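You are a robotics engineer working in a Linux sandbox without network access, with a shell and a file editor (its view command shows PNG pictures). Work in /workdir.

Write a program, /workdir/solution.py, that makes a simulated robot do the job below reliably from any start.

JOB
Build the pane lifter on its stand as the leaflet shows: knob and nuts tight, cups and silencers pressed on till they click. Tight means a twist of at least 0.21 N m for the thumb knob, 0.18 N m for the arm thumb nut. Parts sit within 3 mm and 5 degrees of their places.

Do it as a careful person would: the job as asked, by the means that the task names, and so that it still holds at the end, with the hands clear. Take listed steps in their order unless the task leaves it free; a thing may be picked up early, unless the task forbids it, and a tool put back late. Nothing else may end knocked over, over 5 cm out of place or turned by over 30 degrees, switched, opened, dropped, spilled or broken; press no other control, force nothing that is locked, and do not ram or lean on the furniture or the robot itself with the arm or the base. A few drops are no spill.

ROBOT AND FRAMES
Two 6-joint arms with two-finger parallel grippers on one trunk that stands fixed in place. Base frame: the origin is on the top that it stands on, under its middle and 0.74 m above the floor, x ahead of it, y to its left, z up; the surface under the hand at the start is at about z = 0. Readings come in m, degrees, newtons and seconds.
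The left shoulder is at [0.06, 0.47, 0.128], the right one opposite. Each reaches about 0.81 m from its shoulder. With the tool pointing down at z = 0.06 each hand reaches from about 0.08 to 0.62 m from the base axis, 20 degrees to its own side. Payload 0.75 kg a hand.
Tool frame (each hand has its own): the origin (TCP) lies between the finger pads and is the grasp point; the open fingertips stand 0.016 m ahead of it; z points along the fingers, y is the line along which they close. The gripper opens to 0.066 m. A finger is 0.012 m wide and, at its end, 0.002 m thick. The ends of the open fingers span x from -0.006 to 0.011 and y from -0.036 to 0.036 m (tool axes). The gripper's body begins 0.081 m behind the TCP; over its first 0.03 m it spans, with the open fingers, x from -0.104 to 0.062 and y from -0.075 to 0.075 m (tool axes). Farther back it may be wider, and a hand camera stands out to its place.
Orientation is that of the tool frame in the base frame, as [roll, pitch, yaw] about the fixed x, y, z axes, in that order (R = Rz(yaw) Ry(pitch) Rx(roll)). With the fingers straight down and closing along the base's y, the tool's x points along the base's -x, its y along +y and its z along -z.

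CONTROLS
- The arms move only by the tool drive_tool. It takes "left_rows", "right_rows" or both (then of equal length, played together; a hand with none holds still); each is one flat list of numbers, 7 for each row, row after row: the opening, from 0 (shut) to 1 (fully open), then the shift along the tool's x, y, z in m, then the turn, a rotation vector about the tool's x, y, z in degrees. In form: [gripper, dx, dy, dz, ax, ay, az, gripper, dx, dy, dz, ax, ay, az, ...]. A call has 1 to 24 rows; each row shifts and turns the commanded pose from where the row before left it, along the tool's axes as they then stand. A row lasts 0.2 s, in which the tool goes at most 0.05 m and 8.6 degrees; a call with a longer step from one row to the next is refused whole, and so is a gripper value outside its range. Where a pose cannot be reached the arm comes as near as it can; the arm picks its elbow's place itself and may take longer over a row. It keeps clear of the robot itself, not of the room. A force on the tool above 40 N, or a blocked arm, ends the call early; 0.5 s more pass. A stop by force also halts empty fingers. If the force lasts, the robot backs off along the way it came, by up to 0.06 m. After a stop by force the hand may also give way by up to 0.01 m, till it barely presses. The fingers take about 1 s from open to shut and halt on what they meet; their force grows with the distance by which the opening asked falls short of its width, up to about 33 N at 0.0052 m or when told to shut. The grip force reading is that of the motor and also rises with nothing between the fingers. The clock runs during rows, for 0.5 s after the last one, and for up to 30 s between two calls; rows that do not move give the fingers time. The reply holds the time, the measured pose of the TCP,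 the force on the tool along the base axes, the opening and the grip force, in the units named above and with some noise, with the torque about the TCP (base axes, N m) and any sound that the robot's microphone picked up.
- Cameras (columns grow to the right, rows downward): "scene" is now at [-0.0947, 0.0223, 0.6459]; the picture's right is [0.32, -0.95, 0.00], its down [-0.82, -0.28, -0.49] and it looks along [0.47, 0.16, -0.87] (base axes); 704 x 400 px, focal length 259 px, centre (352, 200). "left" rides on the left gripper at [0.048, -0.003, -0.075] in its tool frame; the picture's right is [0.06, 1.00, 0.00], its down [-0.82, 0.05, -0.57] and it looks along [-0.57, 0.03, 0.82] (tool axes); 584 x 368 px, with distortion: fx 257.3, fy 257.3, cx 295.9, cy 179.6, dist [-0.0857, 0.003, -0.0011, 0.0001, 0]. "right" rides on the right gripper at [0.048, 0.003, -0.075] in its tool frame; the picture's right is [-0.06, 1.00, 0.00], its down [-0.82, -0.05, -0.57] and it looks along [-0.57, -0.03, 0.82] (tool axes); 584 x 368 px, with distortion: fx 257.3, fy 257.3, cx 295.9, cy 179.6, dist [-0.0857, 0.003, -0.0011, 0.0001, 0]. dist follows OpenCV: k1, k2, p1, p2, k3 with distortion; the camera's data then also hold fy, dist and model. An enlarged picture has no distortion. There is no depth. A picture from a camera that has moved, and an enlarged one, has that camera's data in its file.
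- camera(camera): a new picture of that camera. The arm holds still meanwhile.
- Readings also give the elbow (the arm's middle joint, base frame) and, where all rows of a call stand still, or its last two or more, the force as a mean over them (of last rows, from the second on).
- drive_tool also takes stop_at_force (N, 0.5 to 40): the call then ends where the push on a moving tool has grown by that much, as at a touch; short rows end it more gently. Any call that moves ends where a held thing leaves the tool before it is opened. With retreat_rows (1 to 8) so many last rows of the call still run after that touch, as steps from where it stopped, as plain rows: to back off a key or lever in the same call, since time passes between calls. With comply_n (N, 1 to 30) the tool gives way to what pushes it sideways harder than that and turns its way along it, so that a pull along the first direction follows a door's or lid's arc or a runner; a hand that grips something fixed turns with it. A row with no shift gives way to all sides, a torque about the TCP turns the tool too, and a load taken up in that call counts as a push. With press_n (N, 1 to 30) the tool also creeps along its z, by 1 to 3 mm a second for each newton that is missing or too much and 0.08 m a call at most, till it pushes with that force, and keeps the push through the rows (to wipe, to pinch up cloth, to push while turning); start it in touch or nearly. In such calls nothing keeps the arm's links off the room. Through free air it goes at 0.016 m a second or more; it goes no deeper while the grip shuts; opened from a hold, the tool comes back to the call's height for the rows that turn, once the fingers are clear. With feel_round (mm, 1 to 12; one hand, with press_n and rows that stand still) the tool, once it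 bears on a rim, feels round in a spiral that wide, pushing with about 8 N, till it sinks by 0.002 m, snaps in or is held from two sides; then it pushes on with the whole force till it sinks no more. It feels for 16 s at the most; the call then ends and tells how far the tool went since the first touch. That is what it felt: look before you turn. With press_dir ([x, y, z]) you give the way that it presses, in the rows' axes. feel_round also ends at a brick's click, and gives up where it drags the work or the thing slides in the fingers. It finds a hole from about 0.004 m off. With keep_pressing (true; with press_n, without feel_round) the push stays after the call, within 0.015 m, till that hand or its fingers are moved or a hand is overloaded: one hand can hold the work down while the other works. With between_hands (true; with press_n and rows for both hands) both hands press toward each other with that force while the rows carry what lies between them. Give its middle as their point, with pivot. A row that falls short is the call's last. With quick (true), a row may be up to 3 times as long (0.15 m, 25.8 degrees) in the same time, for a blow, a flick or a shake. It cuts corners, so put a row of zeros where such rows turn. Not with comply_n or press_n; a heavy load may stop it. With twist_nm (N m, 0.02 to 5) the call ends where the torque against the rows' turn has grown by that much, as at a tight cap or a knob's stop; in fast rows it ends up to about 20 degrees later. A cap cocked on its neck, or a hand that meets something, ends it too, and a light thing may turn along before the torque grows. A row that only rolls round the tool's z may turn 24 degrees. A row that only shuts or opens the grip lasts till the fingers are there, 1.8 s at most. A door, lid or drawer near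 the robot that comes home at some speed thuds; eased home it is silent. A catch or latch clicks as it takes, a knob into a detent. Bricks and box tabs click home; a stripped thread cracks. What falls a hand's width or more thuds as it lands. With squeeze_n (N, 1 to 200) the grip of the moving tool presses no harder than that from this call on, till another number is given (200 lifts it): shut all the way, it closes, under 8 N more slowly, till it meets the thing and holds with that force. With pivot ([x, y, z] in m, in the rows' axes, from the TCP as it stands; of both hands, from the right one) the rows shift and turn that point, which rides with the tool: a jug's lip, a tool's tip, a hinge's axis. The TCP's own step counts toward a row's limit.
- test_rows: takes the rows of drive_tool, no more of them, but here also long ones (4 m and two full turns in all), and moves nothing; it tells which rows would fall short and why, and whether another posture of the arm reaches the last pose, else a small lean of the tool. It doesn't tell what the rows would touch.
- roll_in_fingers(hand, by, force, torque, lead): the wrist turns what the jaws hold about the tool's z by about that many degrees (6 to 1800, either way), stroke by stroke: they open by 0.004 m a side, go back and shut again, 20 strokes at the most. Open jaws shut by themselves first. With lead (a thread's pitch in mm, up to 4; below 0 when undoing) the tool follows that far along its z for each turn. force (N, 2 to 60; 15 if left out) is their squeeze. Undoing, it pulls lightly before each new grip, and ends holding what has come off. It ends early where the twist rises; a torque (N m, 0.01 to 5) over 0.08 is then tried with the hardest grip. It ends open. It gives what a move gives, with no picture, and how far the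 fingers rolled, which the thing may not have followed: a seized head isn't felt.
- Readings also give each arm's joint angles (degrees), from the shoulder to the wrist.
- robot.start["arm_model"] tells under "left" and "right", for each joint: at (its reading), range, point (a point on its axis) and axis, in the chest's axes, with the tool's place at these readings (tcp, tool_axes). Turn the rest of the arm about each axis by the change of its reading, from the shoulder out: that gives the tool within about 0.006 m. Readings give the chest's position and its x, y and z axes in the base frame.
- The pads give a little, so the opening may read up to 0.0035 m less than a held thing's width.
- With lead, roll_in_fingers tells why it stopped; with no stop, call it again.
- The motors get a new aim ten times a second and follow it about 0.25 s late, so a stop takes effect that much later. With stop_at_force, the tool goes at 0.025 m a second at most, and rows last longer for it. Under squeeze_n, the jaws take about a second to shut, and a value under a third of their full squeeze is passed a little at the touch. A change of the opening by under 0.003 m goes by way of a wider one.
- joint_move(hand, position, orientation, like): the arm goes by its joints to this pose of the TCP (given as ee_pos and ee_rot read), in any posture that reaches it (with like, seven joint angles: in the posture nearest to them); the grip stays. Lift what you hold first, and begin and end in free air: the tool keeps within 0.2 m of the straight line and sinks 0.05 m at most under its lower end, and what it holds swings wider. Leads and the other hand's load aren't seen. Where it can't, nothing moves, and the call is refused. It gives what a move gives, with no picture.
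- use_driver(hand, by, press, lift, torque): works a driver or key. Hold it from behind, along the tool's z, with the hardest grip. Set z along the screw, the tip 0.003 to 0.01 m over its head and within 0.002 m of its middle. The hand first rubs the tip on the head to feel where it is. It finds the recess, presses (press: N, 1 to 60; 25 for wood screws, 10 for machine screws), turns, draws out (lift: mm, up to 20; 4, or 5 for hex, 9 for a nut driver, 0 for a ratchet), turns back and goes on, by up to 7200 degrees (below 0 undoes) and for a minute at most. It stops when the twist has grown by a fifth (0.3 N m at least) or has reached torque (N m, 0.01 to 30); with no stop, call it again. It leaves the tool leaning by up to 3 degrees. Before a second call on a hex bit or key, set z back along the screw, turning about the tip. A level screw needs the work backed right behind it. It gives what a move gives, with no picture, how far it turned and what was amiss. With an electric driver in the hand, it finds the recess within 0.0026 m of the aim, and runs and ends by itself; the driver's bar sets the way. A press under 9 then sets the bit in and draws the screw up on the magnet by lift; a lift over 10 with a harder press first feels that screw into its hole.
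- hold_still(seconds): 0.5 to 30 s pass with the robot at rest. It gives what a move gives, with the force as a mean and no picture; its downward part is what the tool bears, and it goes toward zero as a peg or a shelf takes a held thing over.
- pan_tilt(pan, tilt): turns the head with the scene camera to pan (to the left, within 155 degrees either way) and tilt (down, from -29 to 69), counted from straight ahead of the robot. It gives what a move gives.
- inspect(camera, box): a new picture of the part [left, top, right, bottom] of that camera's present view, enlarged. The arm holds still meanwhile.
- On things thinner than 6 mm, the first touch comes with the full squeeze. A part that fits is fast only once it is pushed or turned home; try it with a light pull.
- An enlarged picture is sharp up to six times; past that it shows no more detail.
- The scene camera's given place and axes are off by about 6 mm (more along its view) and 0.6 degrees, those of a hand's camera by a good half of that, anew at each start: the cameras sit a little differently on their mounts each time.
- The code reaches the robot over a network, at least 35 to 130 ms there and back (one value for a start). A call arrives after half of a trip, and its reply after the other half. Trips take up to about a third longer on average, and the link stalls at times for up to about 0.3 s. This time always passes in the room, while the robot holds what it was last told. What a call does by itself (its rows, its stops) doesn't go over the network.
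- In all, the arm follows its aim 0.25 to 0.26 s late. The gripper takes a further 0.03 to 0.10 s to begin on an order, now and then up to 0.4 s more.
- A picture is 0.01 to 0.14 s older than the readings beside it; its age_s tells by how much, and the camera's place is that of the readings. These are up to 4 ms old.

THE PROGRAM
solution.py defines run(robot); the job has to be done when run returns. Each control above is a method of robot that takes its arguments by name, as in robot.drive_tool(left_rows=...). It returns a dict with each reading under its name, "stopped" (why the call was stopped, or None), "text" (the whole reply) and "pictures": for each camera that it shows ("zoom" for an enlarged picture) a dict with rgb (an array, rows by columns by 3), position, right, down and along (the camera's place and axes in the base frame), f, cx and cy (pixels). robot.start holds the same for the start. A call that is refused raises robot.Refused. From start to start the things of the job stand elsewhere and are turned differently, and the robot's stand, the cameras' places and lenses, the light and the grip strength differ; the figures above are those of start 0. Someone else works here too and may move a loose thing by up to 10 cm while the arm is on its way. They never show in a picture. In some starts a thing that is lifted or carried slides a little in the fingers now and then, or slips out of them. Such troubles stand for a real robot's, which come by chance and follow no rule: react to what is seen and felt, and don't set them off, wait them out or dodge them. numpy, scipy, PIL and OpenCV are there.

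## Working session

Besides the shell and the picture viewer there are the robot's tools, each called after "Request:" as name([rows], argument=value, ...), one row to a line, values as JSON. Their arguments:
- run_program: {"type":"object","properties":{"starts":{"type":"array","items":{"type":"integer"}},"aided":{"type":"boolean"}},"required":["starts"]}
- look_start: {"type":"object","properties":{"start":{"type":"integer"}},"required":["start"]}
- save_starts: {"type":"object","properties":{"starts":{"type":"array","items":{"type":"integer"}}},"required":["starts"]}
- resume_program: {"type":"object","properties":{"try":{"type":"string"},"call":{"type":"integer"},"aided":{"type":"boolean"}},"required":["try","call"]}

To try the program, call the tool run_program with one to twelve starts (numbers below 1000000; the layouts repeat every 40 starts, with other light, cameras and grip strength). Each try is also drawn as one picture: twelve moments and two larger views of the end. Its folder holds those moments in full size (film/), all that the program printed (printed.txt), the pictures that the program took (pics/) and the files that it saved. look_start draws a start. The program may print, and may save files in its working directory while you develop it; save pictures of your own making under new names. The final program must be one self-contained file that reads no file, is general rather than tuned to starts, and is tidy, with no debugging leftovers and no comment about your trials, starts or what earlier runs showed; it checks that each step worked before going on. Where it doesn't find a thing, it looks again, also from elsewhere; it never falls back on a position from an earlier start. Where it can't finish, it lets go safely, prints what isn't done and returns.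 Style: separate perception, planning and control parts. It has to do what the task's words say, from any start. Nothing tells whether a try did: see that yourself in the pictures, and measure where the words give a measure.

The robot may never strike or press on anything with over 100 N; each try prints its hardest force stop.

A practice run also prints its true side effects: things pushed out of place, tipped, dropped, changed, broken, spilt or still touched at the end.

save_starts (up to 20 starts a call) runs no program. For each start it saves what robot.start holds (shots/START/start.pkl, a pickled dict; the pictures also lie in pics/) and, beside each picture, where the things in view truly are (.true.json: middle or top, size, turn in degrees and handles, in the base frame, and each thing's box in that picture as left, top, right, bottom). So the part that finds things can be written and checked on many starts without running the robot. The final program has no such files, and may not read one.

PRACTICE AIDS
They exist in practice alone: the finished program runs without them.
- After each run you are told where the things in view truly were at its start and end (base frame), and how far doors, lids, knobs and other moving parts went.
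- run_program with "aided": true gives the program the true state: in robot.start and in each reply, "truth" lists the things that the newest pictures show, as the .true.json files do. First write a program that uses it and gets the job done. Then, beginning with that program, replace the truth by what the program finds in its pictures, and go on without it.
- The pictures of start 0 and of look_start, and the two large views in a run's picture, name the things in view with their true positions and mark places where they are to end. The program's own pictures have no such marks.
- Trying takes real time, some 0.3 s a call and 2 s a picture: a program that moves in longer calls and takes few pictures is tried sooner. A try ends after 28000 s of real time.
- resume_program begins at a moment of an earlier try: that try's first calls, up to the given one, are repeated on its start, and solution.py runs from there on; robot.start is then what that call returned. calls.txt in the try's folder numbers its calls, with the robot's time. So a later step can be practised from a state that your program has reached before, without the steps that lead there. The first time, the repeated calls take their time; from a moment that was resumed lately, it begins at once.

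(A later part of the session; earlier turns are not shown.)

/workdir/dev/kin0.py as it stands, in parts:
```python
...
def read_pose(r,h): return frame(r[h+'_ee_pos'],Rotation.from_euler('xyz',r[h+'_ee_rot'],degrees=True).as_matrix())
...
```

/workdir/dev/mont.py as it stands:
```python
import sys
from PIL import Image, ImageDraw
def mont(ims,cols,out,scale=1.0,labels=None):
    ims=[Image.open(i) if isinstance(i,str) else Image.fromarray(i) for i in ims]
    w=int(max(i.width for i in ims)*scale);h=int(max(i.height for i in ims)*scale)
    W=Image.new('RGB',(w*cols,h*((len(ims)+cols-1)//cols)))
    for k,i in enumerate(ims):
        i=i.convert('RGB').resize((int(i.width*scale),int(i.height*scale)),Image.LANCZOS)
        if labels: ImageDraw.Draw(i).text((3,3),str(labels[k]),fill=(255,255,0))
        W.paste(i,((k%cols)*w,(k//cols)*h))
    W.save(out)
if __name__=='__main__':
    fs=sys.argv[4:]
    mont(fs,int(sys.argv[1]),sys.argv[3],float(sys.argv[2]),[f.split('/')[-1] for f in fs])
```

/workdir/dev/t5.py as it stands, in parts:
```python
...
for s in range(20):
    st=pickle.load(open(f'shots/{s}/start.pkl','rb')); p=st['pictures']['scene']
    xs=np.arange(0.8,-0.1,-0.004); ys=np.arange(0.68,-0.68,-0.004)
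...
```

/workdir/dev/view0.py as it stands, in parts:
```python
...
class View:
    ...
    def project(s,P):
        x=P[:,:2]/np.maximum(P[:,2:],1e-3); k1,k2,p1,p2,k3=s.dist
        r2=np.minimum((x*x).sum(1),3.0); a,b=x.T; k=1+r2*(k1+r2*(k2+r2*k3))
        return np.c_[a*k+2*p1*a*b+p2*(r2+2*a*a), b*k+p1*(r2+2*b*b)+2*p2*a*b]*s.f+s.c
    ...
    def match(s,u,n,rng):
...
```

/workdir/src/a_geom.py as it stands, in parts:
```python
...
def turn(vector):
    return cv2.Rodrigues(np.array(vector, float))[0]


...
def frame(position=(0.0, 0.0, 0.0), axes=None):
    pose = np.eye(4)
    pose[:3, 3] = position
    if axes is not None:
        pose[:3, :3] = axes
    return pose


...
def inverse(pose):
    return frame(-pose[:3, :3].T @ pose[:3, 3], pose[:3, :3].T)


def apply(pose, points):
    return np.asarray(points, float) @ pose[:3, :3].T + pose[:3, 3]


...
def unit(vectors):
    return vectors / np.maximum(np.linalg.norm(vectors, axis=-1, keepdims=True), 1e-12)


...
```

```bash
cd /workdir; python3 -c "
import pickle,numpy as np
np.set_printoptions(precision=1,suppress=True,linewidth=200)
for s in (1,13):
  fr=pickle.load(open(f'runs/009_start{s}/log.pkl','rb'))
  for d,g,a in fr[4:12]:
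    print(s,d,g); print(' r',a[:,1],'\n t',a[:,2],'\n z',a[:,3]); print(' offr',a[:,4],' offz',a[:,6])
"
```

```text
1 0.54 1.0
 r [ 0.9  0.9 -0.9 -0.8 -1.   0.2  2.3 -0.7 -1.5  0.4  2.3 -0.1 -0.1] 
 t [-0.7 -0.7 -0.9 -0.8 -0.  -0.2  0.1  0.4  0.5  0.6  0.6 -0.3 -0.4] 
 z [-2.1 -2.6 -3.6 -1.5  0.9  6.3  5.6 -8.6 -3.2  6.   3.7 -6.7 -2.7]
 offr [ 0.  -0.9 -1.9 -1.  -0.2  0.8  0.6 -1.7 -1.   0.5  0.1 -2.2 -2.1]  offz [ 0.   2.1  4.7  8.3  9.8  8.9  2.6 -3.   5.6  8.8  2.8 -0.9  5.8]
1 0.5 1.0
 r [-0.1 -0.9  0.3  1.8  0.1 -1.  -1.   0.2  1.1  1.3 -0.4 -0.1  0.2] 
 t [-2.1 -1.9 -0.   0.1  0.3  1.   1.   1.3 -0.  -0.8 -0.9 -0.9  0. ] 
 z [-10.5  -4.9   2.9   3.8  -1.1  -2.6  -0.5   3.3   3.4   0.8  -1.8   0.1   1.3]
 offr [ 0.   0.1  1.   0.7 -1.1 -1.2 -0.3  0.7  0.5 -0.6 -1.9 -1.6 -1.4]  offz [ 0.  10.5 15.4 12.5  8.7  9.8 12.4 12.9  9.6  6.2  5.4  7.2  7.1]
1 0.62 1.0
 r [-0.4  0.7  0.2  0.2  0.4  0.2  0.2 -0.7 -1.1 -1.6 -1.1  0.8  2. ] 
 t [-2.3 -1.8  0.5  0.7  0.7  0.5  0.5 -0.   0.2 -0.2 -0.1 -0.1  0. ] 
 z [ 5.7 -0.5 -2.5 -0.8  0.2  0.9  1.3 -2.6 -3.2 -0.4  0.2  1.1  3.4]
 offr [ 0.   0.4 -0.3 -0.5 -0.7 -1.1 -1.3 -1.6 -0.9  0.2  1.9  3.   2.2]  offz [ 0.  -5.7 -5.2 -2.7 -1.9 -2.1 -3.  -4.3 -1.7  1.5  1.9  1.7  0.6]
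1 0.3 1.0
 r [ 4.5 -1.2 -2.8 -1.8 -1.7  1.5  3.5 -0.  -0.2 -0.4 -1.1 -1.1  1.8] 
 t [-4.3 -0.5  0.1  0.7  0.8  1.   0.9 -0.1 -0.5 -0.5 -0.2 -0.2 -0.3] 
 z [ 0.2 -4.6 -1.8  1.   3.2  2.   3.4 -1.6 -1.8 -1.8  0.1  2.   2.3]
 offr [ 0.  -4.5 -3.4 -0.6  1.2  2.8  1.4 -2.2 -2.2 -1.9 -1.6 -0.5  0.6]  offz [ 0.  -0.2  4.4  6.2  5.2  2.   0.  -3.4 -1.8  0.   1.8  1.7 -0.3]
1 0.54 0.7
 r [ 2.3  2.1 -0.3 -0.8 -1.1 -1.  -0.8  0.7  0.6  0.5 -0.5 -0.6 -0.1] 
 t [-2.5 -2.6 -0.5 -0.4  0.2  0.2  0.1  0.1  0.2  0.2  0.1  0.2  0.2] 
 z [-4.3 -5.  -7.2 -4.9 -0.8  1.6  3.9  4.  -0.3 -1.3 -3.2 -1.2  1.7]
 offr [ 0.  -1.6 -3.1 -2.9 -2.3 -1.6 -0.8 -0.3 -0.8 -1.2 -1.5 -1.2 -0.8]  offz [ 0.   3.   6.5 11.6 15.  15.5 14.4 11.7  8.9  9.1 10.  12.3 13.1]
1 0.5 0.7
 r [ 1.3 -0.6 -0.8 -0.7 -0.5  0.6  0.6  1.2  0.1  0.1 -0.   1.   0.7] 
 t [-1.5 -0.7  0.   0.1 -0.2  0.2  0.2  0.1  0.3  0.3  0.3 -0.1 -0.4] 
 z [-9.7 -8.6 -3.  -0.5  1.6  3.8  3.   1.8 -1.8 -1.7  0.4  2.4  1.7]
 offr [ 0.  -0.9 -0.5  0.1  0.5  0.9  0.4  0.  -0.8 -0.9 -0.9 -0.9 -1.6]  offz [ 0.   6.8 12.8 14.9 15.3 14.1 11.5  9.4  8.1  9.4 10.6 10.3  8.6]
1 0.62 0.7
 r [-0.6 -0.8 -0.9 -0.8 -0.3  0.   0.7  1.   1.6  0.4 -0.2 -0.5  0.5] 
 t [-0.9 -1.3 -1.3 -0.5  0.1  0.4  0.2  0.2  0.4  0.4  0.4  0.4  0.4] 
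 z [ 0.1 -1.7 -0.8 -0.9 -1.2  0.1  1.5  1.1  0.7 -3.  -2.1 -0.5  4. ]
 offr [ 0.   0.4  1.   1.6  2.2  2.4  2.4  1.8  1.2  0.1 -0.2 -0.   0.3]  offz [ 0.  -0.1  1.1  1.7  2.3  3.2  3.1  2.   1.3  0.8  2.9  4.3  4.7]
1 0.3 0.7
 r [ 0.1  0.1  1.1  1.1 -0.6 -0.  -0.  -0.6 -0.4 -0.5 -0.8 -0.3  1.5] 
 t [-1.3 -1.4 -1.3 -0.6  0.3  1.1  0.9  0.7 -0.4 -0.4 -0.4 -0.6 -0.4] 
 z [ 2.3  0.8  0.   0.4 -0.1  0.3  0.3 -0.5 -0.7 -1.1  0.1  0.4  0.9]
 offr [ 0.  -0.1 -0.1 -0.9 -1.7 -1.2 -1.2 -1.2 -0.8 -0.5 -0.1  0.4  0.7]  offz [ 0.  -1.6 -2.2 -2.2 -2.5 -2.4 -2.6 -2.8 -2.4 -2.  -1.2 -1.3 -1.5]
13 0.54 1.0
 r [ 0.7  0.2 -0.8 -0.8 -0.1  1.1 -0.1 -0.1 -0.   0.1  0.5 -0.1 -0.3] 
 t [-0.1 -0.2 -0.2 -0.2 -0.2 -0.3 -0.1 -0.3 -0.2 -0.1 -0.1  0.  -0.1] 
 z [-2.1 -3.7 -1.1  1.1  3.7 -0.3 -3.3 -1.1  0.2  0.4  2.1 -2.1 -0.9]
 offr [ 0.  -0.7 -1.  -0.2  0.6  0.7 -0.4 -0.2 -0.2 -0.2 -0.2 -0.8 -0.6]  offz [0.  2.1 5.8 6.9 5.8 2.1 2.4 5.7 6.8 6.6 6.2 4.1 6.2]
13 0.5 1.0
 r [ 1.7 -0.2 -1.3 -0.8  0.2  0.9  0.4  0.4  0.3 -1.  -1.  -1.   1.8] 
 t [-0.7 -0.4  0.1  0.1 -0.1  0.  -0.2 -0.1 -0.   0.6  0.6  0.6  0.2] 
 z [-6.1 -6.1 -1.8  2.   5.   2.2 -1.5 -1.5 -1.4 -1.1  1.1  3.3  5.4]
 offr [ 0.  -1.7 -1.6 -0.3  0.5  0.3 -0.6 -1.  -1.4 -1.7 -0.7  0.3  1.2]  offz [ 0.   6.1 12.2 14.  12.   7.   4.8  6.3  7.8  9.2 10.3  9.2  5.9]
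13 0.62 1.0
 r [-0.9  0.7 -0.2  0.2  0.5  0.3 -0.5 -0.6 -0.9  0.3  0.4  1.7 -0.8] 
 t [-0.  -0.3 -0.4 -0.2 -0.4 -0.3  0.5  0.6  0.5  0.5  0.5  0.6 -0.2] 
 z [ 4.2  1.6 -0.9  0.2  0.3  0.3 -1.2 -1.6 -2.1 -0.3  1.5  3.8 -4. ]
 offr [ 0.   0.9  0.2  0.4  0.2 -0.3 -0.6 -0.1  0.4  1.4  1.1  0.6 -1.1]  offz [ 0.  -4.2 -5.8 -4.9 -5.1 -5.4 -5.7 -4.5 -2.9 -0.8 -0.5 -2.  -5.8]
13 0.3 1.0
 r [ 1.8  0.  -0.5  0.6 -0.5  0.7  0.1 -0.  -0.1 -0.3  0.2 -0.5 -0.2] 
 t [-0.4  0.3  0.1 -0.   0.1  0.   0.1  0.1  0.1 -0.   0.2 -0.5 -0.5] 
 z [ 4.4 -0.7 -0.1  0.2  0.3 -0.5  0.3  0.  -0.2 -0.2  0.1  0.3 -0.3]
 offr [ 0.  -1.8 -1.9 -1.4 -2.  -1.5 -2.2 -2.3 -2.3 -2.2 -1.9 -2.1 -1.6]  offz [ 0.  -4.4 -3.7 -3.6 -3.8 -4.1 -3.6 -3.9 -3.9 -3.7 -3.5 -3.6 -3.9]
13 0.54 0.7
 r [ 0.5 -0.1 -0.8  0.4  0.8  0.4  0.4  0.1 -0.  -0.  -0.3 -0.4 -0.1] 
 t [ 1.8  0.9  0.7 -0.1 -0.3 -0.4 -0.5 -0.7 -0.6 -0.6 -0.7 -0.6 -0.5] 
 z [-5.6 -5.7 -2.7  3.8  2.3 -1.9 -0.3 -1.2 -1.1 -1.   0.7  0.7 -0.5]
 offr [ 0.  -0.4 -0.3  0.3 -0.  -0.6 -0.9 -1.2 -1.3 -1.3 -1.3 -1.  -0.8]  offz [0.  3.9 7.9 9.8 7.1 5.5 6.9 7.1 7.9 8.7 9.4 8.9 8.4]
13 0.5 0.7
 r [ 0.  -0.4 -0.6 -0.1  0.3  1.1  0.3  0.4  0.4  0.3 -0.1 -0.2 -0.7] 
 t [-0.2 -0.  -0.  -0.1 -0.1 -0.3 -0.3 -0.3 -0.3 -0.1  0.5  0.2  0.4] 
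 z [-8.5 -4.9 -2.4  1.4  3.7  2.7  0.4 -0.1 -0.1 -0.1  0.3  0.5  0.5]
 offr [ 0.  -0.   0.3  0.7  0.8  0.6 -0.1 -0.3 -0.6 -0.9 -1.1 -1.  -0.9]  offz [ 0.   6.   9.4 11.1 10.1  7.5  5.6  5.3  5.4  5.5  5.5  5.3  5. ]
13 0.62 0.7
 r [-0.4 -0.2  0.1  0.1  0.1  0.1  0.1  0.1  0.2  0.1 -0.8 -0.9  0.4] 
 t [-1.4 -1.5 -0.5  0.5  0.5  0.5  0.5  0.5  0.5  0.6  0.4  0.4  0.3] 
 z [ 6.3  2.2  0.4  0.2 -0.2  0.1 -0.2 -0.6 -0.9 -1.1 -1.7  0.   1.4]
 offr [ 0.   0.3  0.4  0.3  0.3  0.2  0.2  0.1  0.1 -0.1 -0.1  0.4  1.1]  offz [ 0.  -4.4 -5.9 -6.2 -6.4 -6.2 -6.3 -6.2 -5.7 -5.1 -4.3 -3.1 -3.1]
13 0.3 0.7
 r [ 1.6  0.5 -0.5 -0.2  0.4  0.4 -0.1 -0.1 -0.3 -0.4 -0.4  0.7  0.4] 
 t [ 0.6  0.4  0.1 -0.  -0.   0.2 -0.1 -0.1 -0.1 -0.  -0.   0.1 -0. ] 
 z [ 3.9  1.1  0.3  0.2  0.1  0.  -0.5 -0.8 -0.8 -0.9  1.   1.3  0.3]
 offr [ 0.  -1.1 -1.4 -1.1 -1.  -1.3 -1.5 -1.5 -1.4 -1.2 -0.9 -0.6 -1.1]  offz [ 0.  -2.7 -3.5 -3.7 -3.9 -3.9 -3.9 -3.6 -3.  -2.5 -1.8 -2.5 -3.4]
```

View /workdir/start0/pics/000_scene.png

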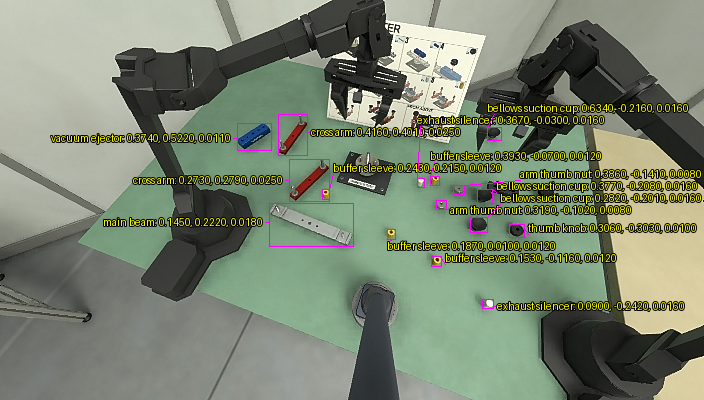

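```bash
cd /workdir; cat dev/t12.py; echo ------; cat dev/t11.py | head -50; python3 -c "
import json,glob
for f in glob.glob('shots/1/pics/*.true.json'):
    print(f)
    d=json.load(open(f))
    print(type(d))
    for t in (d if isinstance(d,list) else d.get('things',d)): print(t)
"
```

```text
from kin0 import *
st,log,fr=pickle.load(open('runs/008_start1/log.pkl','rb'))
K=Kin(st['arm_model']['right'])
q00=None
for name,C,r in fr[:37]:
    q0=np.radians(r['right_joint angles'])[IDX]; T=read_pose(r,'right')
    q=K.ik(T,q0); qc=K.ik(C,q0)
    if q00 is None: q00=qc; print(np.degrees(qc))
    print(np.degrees(qc-q00)[0].round(1),np.degrees(q-q00),r['right_ft_force'])
for e in log[:10:2]: print(e['r']['right_gripper_width'],{k:e['zoom'][k] for k in('f','cx','cy')})
------
from kin0 import *
from mont import mont
st,log,fr=pickle.load(open('runs/008_start1/log.pkl','rb'))
K=Kin(st['arm_model']['right'])
rows=[]
for name,C,r in fr:
    q0=np.radians(r['right_joint angles'])[IDX]; T=read_pose(r,'right')
    q=K.ik(T,q0); qc=K.ik(C,q0); rows.append((name,np.degrees(q),np.degrees(qc),(T[:3,3]-C[:3,3])*1000,np.degrees(q-q0)))
print('ik - reading',np.mean([r[4] for r in rows],0),np.std([r[4] for r in rows],0))
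img=np.full((900,1500,3),255,np.uint8)
col={'ramp':(0,0,255),'rand':(255,0,0),'wait':(0,160,0),'dither':(200,0,200),'start':(0,0,0)}
for j in range(6):
    y0=75+150*j
    for k in(-.5,-.25,0,.25,.5): cv2.line(img,(0,int(y0-k*110)),(1500,int(y0-k*110)),(150,150,150) if k==0 else (225,225,225),1)
    for i,r in enumerate(rows):
        e=r[2][j]-r[1][j]; mv=r[1][j]-rows[i-1][1][j]
        c=(int(10+i*9.4),int(y0-e*110))
        if abs(mv)<0.06: cv2.circle(img,c,3,col[r[0]],1)
        else: cv2.drawMarker(img,c,col[r[0]],cv2.MARKER_TRIANGLE_UP if mv>0 else cv2.MARKER_TRIANGLE_DOWN,7,2)
cv2.imwrite('pics/a.png',img[...,::-1])
for r in rows:
    if r[0]=='dither': print(r[3],end=' ')
mont([log[0]['zoom']['rgb'][::1],log[4]['zoom']['rgb'],log[8]['zoom']['rgb'],log[4]['pic']['rgb'],log[-2]['pic']['rgb'],log[-1]['pic']['rgb']],3,'pics/b.png',1)
shots/1/pics/000_scene.true.json
<class 'dict'>
{'name': 'main beam', 'centre': [0.052, 0.273, 0.018], 'size': [0.236, 0.032, 0.036], 'yaw': -113.0, 'tilt': 0, 'foot_top_z': [0.0, 0.036], 'box': [199, 197, 292, 261]}
{'name': 'vacuum ejector', 'centre': [0.431, 0.462, 0.011], 'size': [0.106, 0.032, 0.022], 'yaw': 52.0, 'tilt': 0, 'foot_top_z': [0.0, 0.022], 'box': [197, 74, 231, 106]}
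{'name': 'cross arm', 'centre': [0.225, 0.225, 0.025], 'size': [0.024, 0.146, 0.05], 'yaw': 98.0, 'tilt': 0, 'foot_top_z': [0.0, 0.05], 'box': [274, 133, 289, 192]}
{'name': 'buffer sleeve', 'centre': [0.279, -0.322, 0.012], 'size': [0.018, 0.017, 0.024], 'yaw': 124.0, 'tilt': 0, 'foot_top_z': [0.0, 0.024], 'box': [499, 162, 511, 173]}
{'name': 'buffer sleeve', 'centre': [0.118, -0.034, 0.012], 'size': [0.018, 0.017, 0.024], 'yaw': 125.0, 'tilt': 0, 'foot_top_z': [0.0, 0.024], 'box': [378, 210, 387, 221]}
{'name': 'cross arm', 'centre': [0.353, 0.363, 0.025], 'size': [0.024, 0.146, 0.05], 'yaw': -94.0, 'tilt': 0, 'foot_top_z': [0.0, 0.05], 'box': [226, 87, 255, 142]}
{'name': 'buffer sleeve', 'centre': [0.204, -0.439, 0.012], 'size': [0.018, 0.017, 0.024], 'yaw': 6.0, 'tilt': 0, 'foot_top_z': [0.0, 0.024], 'box': [551, 195, 566, 206]}
{'name': 'buffer sleeve', 'centre': [0.382, -0.407, 0.012], 'size': [0.018, 0.017, 0.024], 'yaw': -171.0, 'tilt': 0, 'foot_top_z': [0.0, 0.024], 'box': [530, 130, 542, 141]}
{'name': 'thumb knob', 'centre': [0.202, -0.09, 0.01], 'size': [0.032, 0.03, 0.019], 'yaw': 177.0, 'tilt': 0, 'foot_top_z': [0.0, 0.019], 'box': [401, 178, 416, 192]}
{'name': 'arm thumb nut', 'centre': [0.515, -0.304, 0.008], 'size': [0.026, 0.025, 0.016], 'yaw': -133.0, 'tilt': 0, 'foot_top_z': [0.0, 0.016], 'box': [486, 87, 497, 97]}
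{'name': 'exhaust silencer', 'centre': [0.318, -0.071, 0.016], 'size': [0.016, 0.016, 0.031], 'yaw': 79.0, 'tilt': 0, 'foot_top_z': [0.0, 0.031], 'box': [400, 137, 408, 147]}
{'name': 'bellows suction cup', 'centre': [0.144, 0.045, 0.016], 'size': [0.04, 0.04, 0.031], 'yaw': 131.0, 'tilt': 0, 'foot_top_z': [0.0, 0.031], 'box': [340, 190, 358, 207]}
{'name': 'bellows suction cup', 'centre': [0.382, 0.04, 0.016], 'size': [0.04, 0.04, 0.031], 'yaw': 131.0, 'tilt': 0, 'foot_top_z': [0.0, 0.031], 'box': [355, 108, 370, 125]}
{'name': 'arm thumb nut', 'centre': [0.1, -0.107, 0.008], 'size': [0.026, 0.025, 0.016], 'yaw': -178.0, 'tilt': 0, 'foot_top_z': [0.0, 0.016], 'box': [407, 221, 420, 233]}
{'name': 'exhaust silencer', 'centre': [0.214, -0.204, 0.016], 'size': [0.016, 0.016, 0.031], 'yaw': 110.0, 'tilt': 0, 'foot_top_z': [0.0, 0.031], 'box': [453, 180, 463, 189]}
{'name': 'bellows suction cup', 'centre': [0.413, -0.099, 0.016], 'size': [0.04, 0.04, 0.031], 'yaw': -44.0, 'tilt': 0, 'foot_top_z': [0.0, 0.031], 'box': [410, 103, 425, 120]}
shots/1/pics/000_right.true.json
<class 'dict'>
{'name': 'main beam', 'centre': [0.052, 0.273, 0.018], 'size': [0.236, 0.032, 0.036], 'yaw': -113.0, 'tilt': 0, 'foot_top_z': [0.0, 0.036]}
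{'name': 'vacuum ejector', 'centre': [0.431, 0.462, 0.011], 'size': [0.106, 0.032, 0.022], 'yaw': 52.0, 'tilt': 0, 'foot_top_z': [0.0, 0.022]}
{'name': 'cross arm', 'centre': [0.225, 0.225, 0.025], 'size': [0.024, 0.146, 0.05], 'yaw': 98.0, 'tilt': 0, 'foot_top_z': [0.0, 0.05]}
{'name': 'buffer sleeve', 'centre': [0.279, -0.322, 0.012], 'size': [0.018, 0.017, 0.024], 'yaw': 124.0, 'tilt': 0, 'foot_top_z': [0.0, 0.024]}
{'name': 'buffer sleeve', 'centre': [0.118, -0.034, 0.012], 'size': [0.018, 0.017, 0.024], 'yaw': 125.0, 'tilt': 0, 'foot_top_z': [0.0, 0.024]}
{'name': 'cross arm', 'centre': [0.353, 0.363, 0.025], 'size': [0.024, 0.146, 0.05], 'yaw': -94.0, 'tilt': 0, 'foot_top_z': [0.0, 0.05]}
{'name': 'buffer sleeve', 'centre': [0.204, -0.439, 0.012], 'size': [0.018, 0.017, 0.024], 'yaw': 6.0, 'tilt': 0, 'foot_top_z': [0.0, 0.024]}
{'name': 'buffer sleeve', 'centre': [0.382, -0.407, 0.012], 'size': [0.018, 0.017, 0.024], 'yaw': -171.0, 'tilt': 0, 'foot_top_z': [0.0, 0.024], 'box': [222, 45, 241, 65]}
{'name': 'thumb knob', 'centre': [0.202, -0.09, 0.01], 'size': [0.032, 0.03, 0.019], 'yaw': 177.0, 'tilt': 0, 'foot_top_z': [0.0, 0.019]}
{'name': 'arm thumb nut', 'centre': [0.515, -0.304, 0.008], 'size': [0.026, 0.025, 0.016], 'yaw': -133.0, 'tilt': 0, 'foot_top_z': [0.0, 0.016], 'box': [318, 139, 338, 159]}
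{'name': 'exhaust silencer', 'centre': [0.318, -0.071, 0.016], 'size': [0.016, 0.016, 0.031], 'yaw': 79.0, 'tilt': 0, 'foot_top_z': [0.0, 0.031], 'box': [512, -37, 544, -15]}
{'name': 'bellows suction cup', 'centre': [0.144, 0.045, 0.016], 'size': [0.04, 0.04, 0.031], 'yaw': 131.0, 'tilt': 0, 'foot_top_z': [0.0, 0.031]}
{'name': 'bellows suction cup', 'centre': [0.382, 0.04, 0.016], 'size': [0.04, 0.04, 0.031], 'yaw': 131.0, 'tilt': 0, 'foot_top_z': [0.0, 0.031], 'box': [563, 11, 607, 56]}
{'name': 'arm thumb nut', 'centre': [0.1, -0.107, 0.008], 'size': [0.026, 0.025, 0.016], 'yaw': -178.0, 'tilt': 0, 'foot_top_z': [0.0, 0.016]}
{'name': 'exhaust silencer', 'centre': [0.214, -0.204, 0.016], 'size': [0.016, 0.016, 0.031], 'yaw': 110.0, 'tilt': 0, 'foot_top_z': [0.0, 0.031]}
{'name': 'bellows suction cup', 'centre': [0.413, -0.099, 0.016], 'size': [0.04, 0.04, 0.031], 'yaw': -44.0, 'tilt': 0, 'foot_top_z': [0.0, 0.031], 'box': [472, 42, 514, 80]}
shots/1/pics/000_left.true.json
<class 'dict'>
{'name': 'main beam', 'centre': [0.052, 0.273, 0.018], 'size': [0.236, 0.032, 0.036], 'yaw': -113.0, 'tilt': 0, 'foot_top_z': [0.0, 0.036]}
{'name': 'vacuum ejector', 'centre': [0.431, 0.462, 0.011], 'size': [0.106, 0.032, 0.022], 'yaw': 52.0, 'tilt': 0, 'foot_top_z': [0.0, 0.022], 'box': [248, 54, 330, 138]}
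{'name': 'cross arm', 'centre': [0.225, 0.225, 0.025], 'size': [0.024, 0.146, 0.05], 'yaw': 98.0, 'tilt': 0, 'foot_top_z': [0.0, 0.05]}
{'name': 'buffer sleeve', 'centre': [0.279, -0.322, 0.012], 'size': [0.018, 0.017, 0.024], 'yaw': 124.0, 'tilt': 0, 'foot_top_z': [0.0, 0.024]}
{'name': 'buffer sleeve', 'centre': [0.118, -0.034, 0.012], 'size': [0.018, 0.017, 0.024], 'yaw': 125.0, 'tilt': 0, 'foot_top_z': [0.0, 0.024]}
{'name': 'cross arm', 'centre': [0.353, 0.363, 0.025], 'size': [0.024, 0.146, 0.05], 'yaw': -94.0, 'tilt': 0, 'foot_top_z': [0.0, 0.05], 'box': [190, -55, 227, 85]}
{'name': 'buffer sleeve', 'centre': [0.204, -0.439, 0.012], 'size': [0.018, 0.017, 0.024], 'yaw': 6.0, 'tilt': 0, 'foot_top_z': [0.0, 0.024]}
{'name': 'buffer sleeve', 'centre': [0.382, -0.407, 0.012], 'size': [0.018, 0.017, 0.024], 'yaw': -171.0, 'tilt': 0, 'foot_top_z': [0.0, 0.024]}
{'name': 'thumb knob', 'centre': [0.202, -0.09, 0.01], 'size': [0.032, 0.03, 0.019], 'yaw': 177.0, 'tilt': 0, 'foot_top_z': [0.0, 0.019]}
{'name': 'arm thumb nut', 'centre': [0.515, -0.304, 0.008], 'size': [0.026, 0.025, 0.016], 'yaw': -133.0, 'tilt': 0, 'foot_top_z': [0.0, 0.016]}
{'name': 'exhaust silencer', 'centre': [0.318, -0.071, 0.016], 'size': [0.016, 0.016, 0.031], 'yaw': 79.0, 'tilt': 0, 'foot_top_z': [0.0, 0.031]}
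{'name': 'bellows suction cup', 'centre': [0.144, 0.045, 0.016], 'size': [0.04, 0.04, 0.031], 'yaw': 131.0, 'tilt': 0, 'foot_top_z': [0.0, 0.031]}
{'name': 'bellows suction cup', 'centre': [0.382, 0.04, 0.016], 'size': [0.04, 0.04, 0.031], 'yaw': 131.0, 'tilt': 0, 'foot_top_z': [0.0, 0.031], 'box': [-18, 24, -1, 51]}
{'name': 'arm thumb nut', 'centre': [0.1, -0.107, 0.008], 'size': [0.026, 0.025, 0.016], 'yaw': -178.0, 'tilt': 0, 'foot_top_z': [0.0, 0.016]}
{'name': 'exhaust silencer', 'centre': [0.214, -0.204, 0.016], 'size': [0.016, 0.016, 0.031], 'yaw': 110.0, 'tilt': 0, 'foot_top_z': [0.0, 0.031]}
{'name': 'bellows suction cup', 'centre': [0.413, -0.099, 0.016], 'size': [0.04, 0.04, 0.031], 'yaw': -44.0, 'tilt': 0, 'foot_top_z': [0.0, 0.031]}
```

```bash
cd /workdir; cat dev/mont.py; cat dev/t10.py | head -60; python3 -c "
import pickle,sys
sys.path.insert(0,'dev')
from mont import mont
st,log,fr=pickle.load(open('runs/008_start1/log.pkl','rb'))
for e in log: print(e['h'],e['r'][e['h']+'_gripper_width'],e['r'][e['h']+'_ee_pos'],e['r'][e['h']+'_ee_rot'],list(e.keys()))
import cv2,numpy as np
def g(im): return (255*(im/255.)**0.5).astype(np.uint8)
mont([g(log[0]['pic']['rgb']),g(log[8]['pic']['rgb']),g(log[0]['zoom']['rgb']),g(log[8]['zoom']['rgb'])],2,'pics/b.png',1.5)
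"
```

```text
import sys
from PIL import Image, ImageDraw
def mont(ims,cols,out,scale=1.0,labels=None):
    ims=[Image.open(i) if isinstance(i,str) else Image.fromarray(i) for i in ims]
    w=int(max(i.width for i in ims)*scale);h=int(max(i.height for i in ims)*scale)
    W=Image.new('RGB',(w*cols,h*((len(ims)+cols-1)//cols)))
    for k,i in enumerate(ims):
        i=i.convert('RGB').resize((int(i.width*scale),int(i.height*scale)),Image.LANCZOS)
        if labels: ImageDraw.Draw(i).text((3,3),str(labels[k]),fill=(255,255,0))
        W.paste(i,((k%cols)*w,(k//cols)*h))
    W.save(out)
if __name__=='__main__':
    fs=sys.argv[4:]
    mont(fs,int(sys.argv[1]),sys.argv[3],float(sys.argv[2]),[f.split('/')[-1] for f in fs])
from kin0 import *
st,_=pickle.load(open('runs/007_start1/log.pkl','rb'))
P,X,items,log,masks=pickle.load(open('dev/ba_out.pkl','rb'))
SH={k:make(k,p) for k,p in P.items()}
bodies=[(SH[k],flat(x[0],x[1],0,x[2])) for (k,_),x in zip(items,X)]
for h in('right','left'):
    K=Kin(st['arm_model'][h]); E=[e for e in log if e['h']==h]
    for e in E:
        prep(e,K); v=View(e['pic']); C=e['C']
        S=[samples(v,C,bodies,i,4,masks[h]) for i in range(len(bodies))]
        Pc=np.vstack([apply(inverse(C)@b[1],s[0]) for b,s in zip(bodies,S)]); n=np.vstack([s[2] for s in S])
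        J=np.einsum('ni,nij->nj',n,jac_cam(v,Pc)); Cv=np.linalg.inv(J.T@J/1.5**2)+np.diag(np.r_[[.0003]*3,[.0005]*3]**2)
        e['L']=np.linalg.cholesky(np.linalg.inv(Cv)).T
    for name,sig in (('all',np.r_[[.05]*6,[.003]*3,[.005]*3,[.01]*6,[.003]*3,[.005]*3]),('nobase',np.r_[[.05]*6,[.003]*3,[.005]*3,[.01]*6,[1e-5]*6]),('nosag',np.r_[[.05]*6,[.003]*3,[.005]*3,[1e-6]*6,[.003]*3,[.005]*3])):
        r=fit(K,E,sig,2); print(h,name,round(r.cost,1),len(E),report(r.x))
        if name=='all':
          for e in E:
            C=cam(K,r.x,e); Tc=C@inverse(e['M']); Tm=e['C']@inverse(e['M'])
            print('  ',e.get('name'),(Tm[:3,3]-Tc[:3,3])*1000,np.degrees(turn_vector(Tm[:3,:3]@Tc[:3,:3].T)),np.linalg.norm(e['L']@difference(e['C'],C)).round(1))
right 0.0659 [0.2525, -0.2482, 0.1234] [-179.9, 0.3, -179.9] ['h', 'name', 'r', 'pic', 'zoom']
left 0.0661 [0.2987, 0.4023, 0.2491] [179.9, -0.1, 180.0] ['h', 'name', 'r', 'pic', 'zoom']
right 0.0498 [0.2523, -0.2484, 0.1232] [-179.8, 0.3, -179.9] ['h', 'name', 'r', 'pic', 'zoom']
left 0.0499 [0.2982, 0.4023, 0.2489] [179.8, -0.1, 180.0] ['h', 'name', 'r', 'pic', 'zoom']
right 0.0332 [0.2522, -0.2484, 0.1231] [-179.8, 0.3, -179.9] ['h', 'name', 'r', 'pic', 'zoom']
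left 0.033 [0.298, 0.4023, 0.2489] [179.9, -0.1, 180.0] ['h', 'name', 'r', 'pic', 'zoom']
right 0.017 [0.252, -0.2483, 0.123] [-179.7, 0.5, -179.9] ['h', 'name', 'r', 'pic', 'zoom']
left 0.0168 [0.2978, 0.4024, 0.2488] [179.9, -0.1, 180.0] ['h', 'name', 'r', 'pic', 'zoom']
right 0.0057 [0.2519, -0.2484, 0.1229] [-179.7, 0.4, -179.9] ['h', 'name', 'r', 'pic', 'zoom']
left 0.0059 [0.2979, 0.4025, 0.2489] [179.9, -0.1, 180.0] ['h', 'name', 'r', 'pic', 'zoom']
left 0.0654 [0.2507, 0.1723, 0.251] [178.9, 54.2, 89.4] ['h', 'name', 'r', 'pic', 'zoom']
left 0.0654 [0.2507, 0.1722, 0.2508] [179.0, 54.2, 89.4] ['h', 'name', 'r', 'pic', 'zoom']
```

View /workdir/pics/b.png

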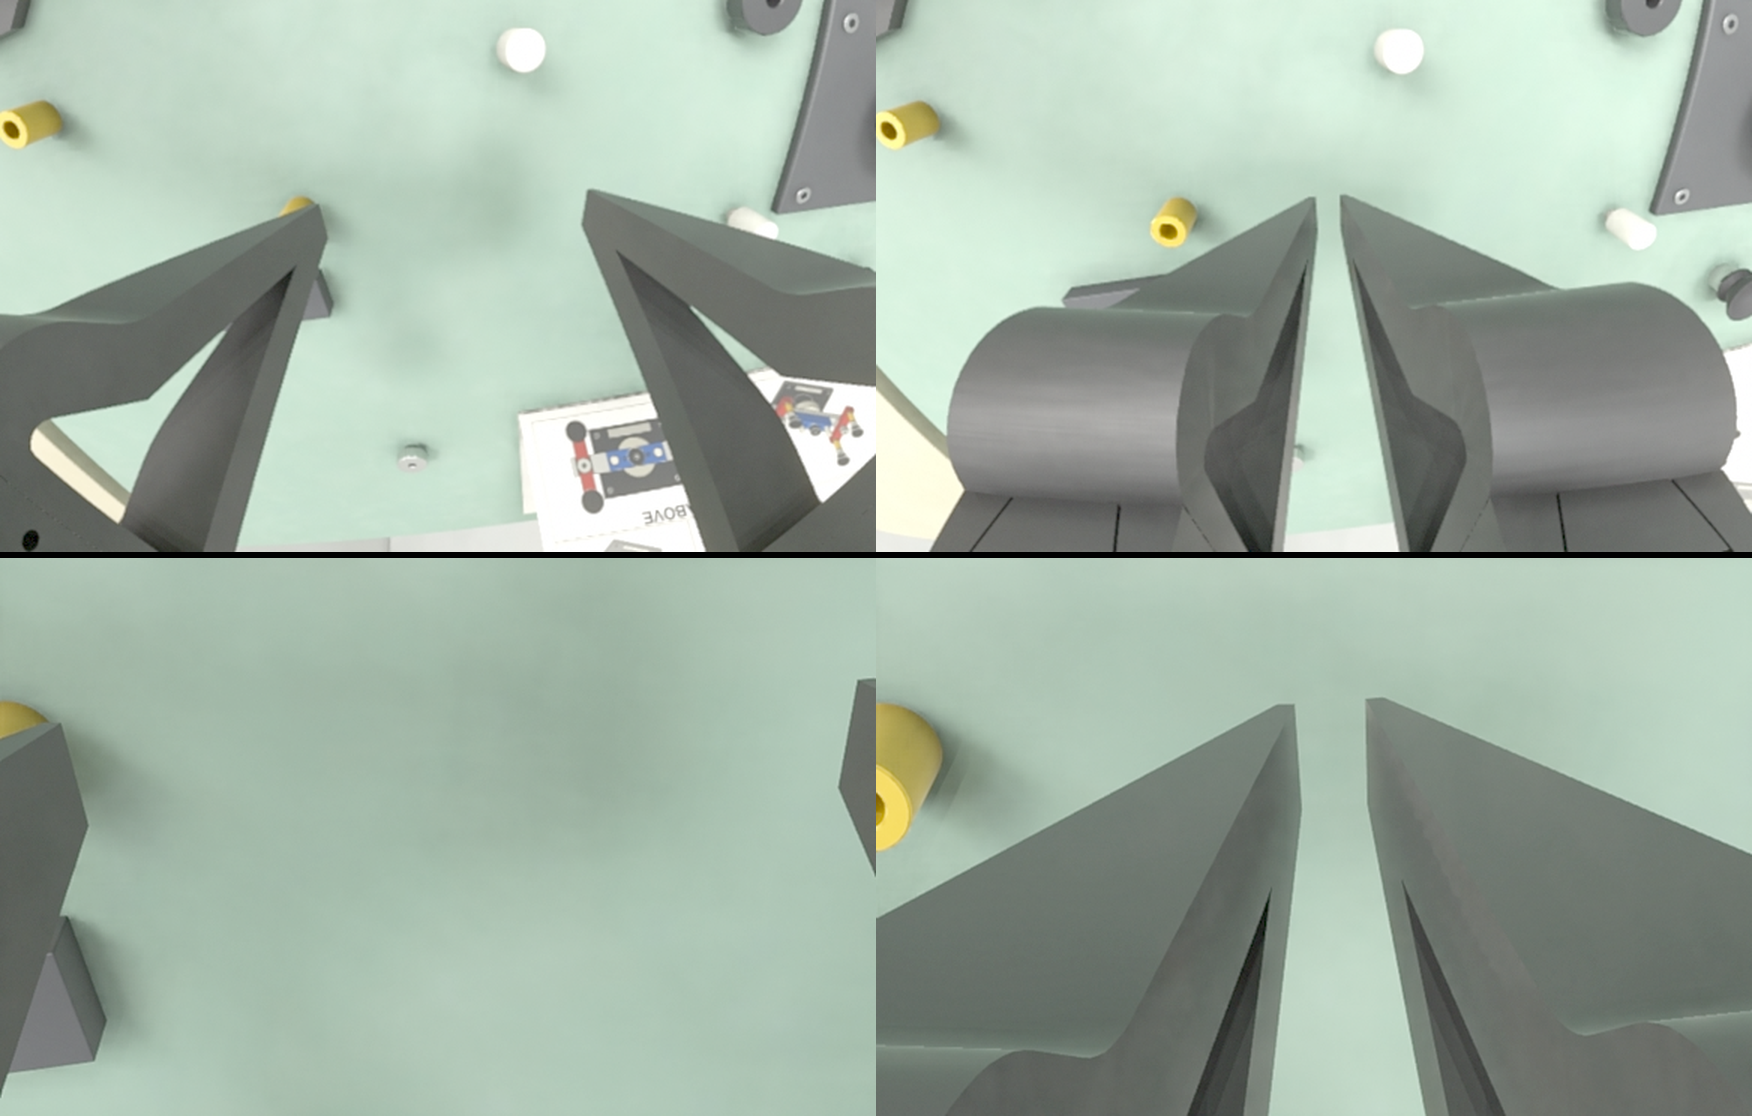

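```bash
cd /workdir; cat > dev/t13.py <<'EOF'
from kin0 import *
from mont import mont
st,log,fr=pickle.load(open('runs/008_start1/log.pkl','rb'))
E=[]
for e in log[:10]:
    h=e['h']
    for k in('pic','zoom'): E.append(dict(key=(1,h),v=View(e[k]),T=read_pose(e['r'],h),w=e['r'][h+'_gripper_width']))
for s in range(20):
    d=pickle.load(open(f'shots/{s}/start.pkl','rb'))
    for h in('left','right'): E.append(dict(key=(s,h),v=View(d['pictures'][h]),T=read_pose(d,h),w=d[h+'_gripper_width']))
keys=sorted({e['key'] for e in E})
for e in E: e['M']=inverse(e['T'])@e['v'].pose
print(np.mean([e['M'][:3,3] for e in E if e['key'][1]=='left'],0)*1000,np.std([e['M'][:3,3] for e in E if e['key'][1]=='left'],0)*1000)
# xa za xb zb xd yc xe ye xc y0 yd
P=np.array([9,16,-1,16,-12,2,18,20,9,0,0.])
def lines(P):
    xa,za,xb,zb,xd,yc,xe,ye,xc,y0,yd=P
    return np.array([[(xa,y0,za),(xb,y0,zb)],[(xb,y0,zb),(xd,yd,-45)],[(xc,yc,za),(xe,ye,-25)]])*MM
SH=[np.linspace(.2,.8,5),np.linspace(.04,.9,24),np.linspace(.06,.85,24)]
def pts(P,w):
    L=lines(P); out=[];tn=[]
    for sg in(-1,1):
        for (a,b),s in zip(L,SH):
            out.append((a+s[:,None]*(b-a)+[0,w/2,0])*[1,sg,1]); tn.append(np.tile(unit(b-a)*[1,sg,1],(len(s),1)))
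    return np.vstack(out),np.vstack(tn)
X={k:np.zeros(6) for k in keys}
def cam(e,x): return frame(x[:3])@e['M']@frame((0,0,0),turn(x[3:]))
sig=np.r_[[.002]*3,[.005]*3]
for rng in (14,14,10,8,6,4,3,2,2):
    for e in E:
        v=e['v']; p,t=pts(P,e['w']); I=inverse(cam(e,X[e['key']])); u=v.project(apply(I,p)); d=unit(v.project(apply(I,p+1e-4*t))-u); n=np.c_[d[:,1],-d[:,0]]
        r=rng*v.f/257
        off,w=v.match(u,n,r); w=w*((u>3).all(1)&(u<v.size-4).all(1)); e['m']=(u+n*off[:,None],n,w,r)
    for it in range(3):
        N=len(P)+6*len(keys); H=np.zeros((N,N)); g=np.zeros(N); al=[]
        for e in E:
            tg,n,w,r=e['m']; i=len(P)+6*keys.index(e['key']); z=np.r_[P,X[e['key']]]
            f=lambda z:((e['v'].project(apply(inverse(cam(e,z[len(P):])),pts(z[:len(P)],e['w'])[0]))-tg)*n).sum(1)
            r0=f(z); st_=np.r_[[1e-3]*len(P),[1e-6]*6]; J=np.array([(f(z+st_*k)-r0) for k in np.eye(len(z))]).T/st_
            ww=w/(1+(r0/(r/3))**2)**2/ (e['v'].f/257)**2; idx=np.r_[:len(P),i:i+6]
            H[np.ix_(idx,idx)]+=J.T@(J*ww[:,None]); g[idx]+=J.T@(ww*r0); al.append(np.median(np.abs(r0[w>0])))
        H[:len(P),:len(P)]+=np.eye(len(P))*(0.01 if rng<9 else 30)
        for j,k in enumerate(keys):
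            i=len(P)+6*j; H[i:i+6,i:i+6]+=np.diag(sig**-2); g[i:i+6]+=X[k]/sig**2
        d=-np.linalg.solve(H,g); P=P+d[:len(P)]
        for j,k in enumerate(keys): X[k]=X[k]+d[len(P)+6*j:][:6]
    print(rng,P,np.mean(al),np.max(al))
A=np.array([np.r_[X[k][:3]*1000,np.degrees(X[k][3:])] for k in keys]); print(A.mean(0),A.std(0)); print(keys[2:4],A[2:4]); print(np.round(al,2))
ims=[]
for e in E[:2]+E[16:18]:
    v=e['v']; im=(255*(v.rgb/255.)**0.5).astype(np.uint8); u=v.project(apply(inverse(cam(e,X[e['key']])),pts(P,e['w'])[0]))
    for x in u:
        if (x>0).all() and (x<v.size-1).all(): im[int(x[1]+.5),int(x[0]+.5)]=(255,0,255)
    ims.append(im)
mont(ims,2,'pics/b.png',1.3)
pickle.dump((P,X),open('dev/finger.pkl','wb'))
EOF
cd /workdir && python3 dev/t13.py
```

```text
[ 47.98  -3.02 -74.54] [0.45 0.89 0.13]
14 [  8.95  16.31  -0.21  15.89 -12.64   4.04  17.3   22.69   9.07   0.67   1.4 ] 3.469315134045134 17.00327142644435
14 [  8.94  16.19   0.79  16.2  -17.86   2.93  18.46  21.47  10.35   0.27   4.66] 0.6384767644430818 4.085980717865557
10 [  8.94  15.87   1.1   16.02 -20.56   2.42  18.82  20.42  10.68   0.05   6.01] 0.3636078626687172 1.6878272478034355
8 [  8.37  15.45  -0.46  15.52 -22.7    2.31  17.34  19.63   9.13  -0.     6.27] 0.29802167917875894 1.453530463878099
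6 [ 13.24  15.31  -0.46  15.44 -22.68   2.3   17.33  19.52   9.15  -0.     6.26] 0.28258791586636106 1.3592234843334663
4 [ 11.79  15.07  -0.39  15.21 -22.56   2.3   17.36  19.4    9.22  -0.01   6.25] 0.2756539792883845 1.254172253389703
3 [ 10.72  14.9   -0.36  15.03 -22.54   2.2   17.37  19.27   9.28  -0.01   6.25] 0.273914103432131 1.1678775445797918
2 [  9.66  14.83  -0.33  14.95 -22.61   2.13  17.37  19.21   9.32  -0.02   6.28] 0.27417172847234017 1.194574017360707
2 [  7.93  14.99  -0.37  15.06 -22.7    2.01  17.36  19.26   9.32  -0.02   6.3 ] 0.27498067981481966 1.2297157903530969
[ 0.   -0.16 -0.   -0.    0.01 -0.01] [2.61 1.77 3.1  0.14 0.18 0.26]
[(1, 'left'), (1, 'right')] [[ 1.75  3.45 -3.05  0.14  0.14 -0.08]
 [ 1.04 -3.49  2.26 -0.05 -0.05 -0.12]]
[0.16 0.23 0.27 0.92 0.3  0.6  0.18 0.66 0.23 0.94 0.13 0.93 0.32 0.95 0.32 0.31 0.27 0.79 0.23 0.38 0.09 0.08 0.41 1.23 0.09 0.07 0.61 0.6  0.07 0.09 0.09 0.13 0.07 0.08 0.06
 0.47 0.07 0.79 0.26 0.07 0.1  0.09 0.1  0.11 0.13 0.09 0.07 0.18 0.12 0.09 0.09 0.06 0.06 0.09 0.12 0.11 0.1  0.08 0.1  0.08]
```

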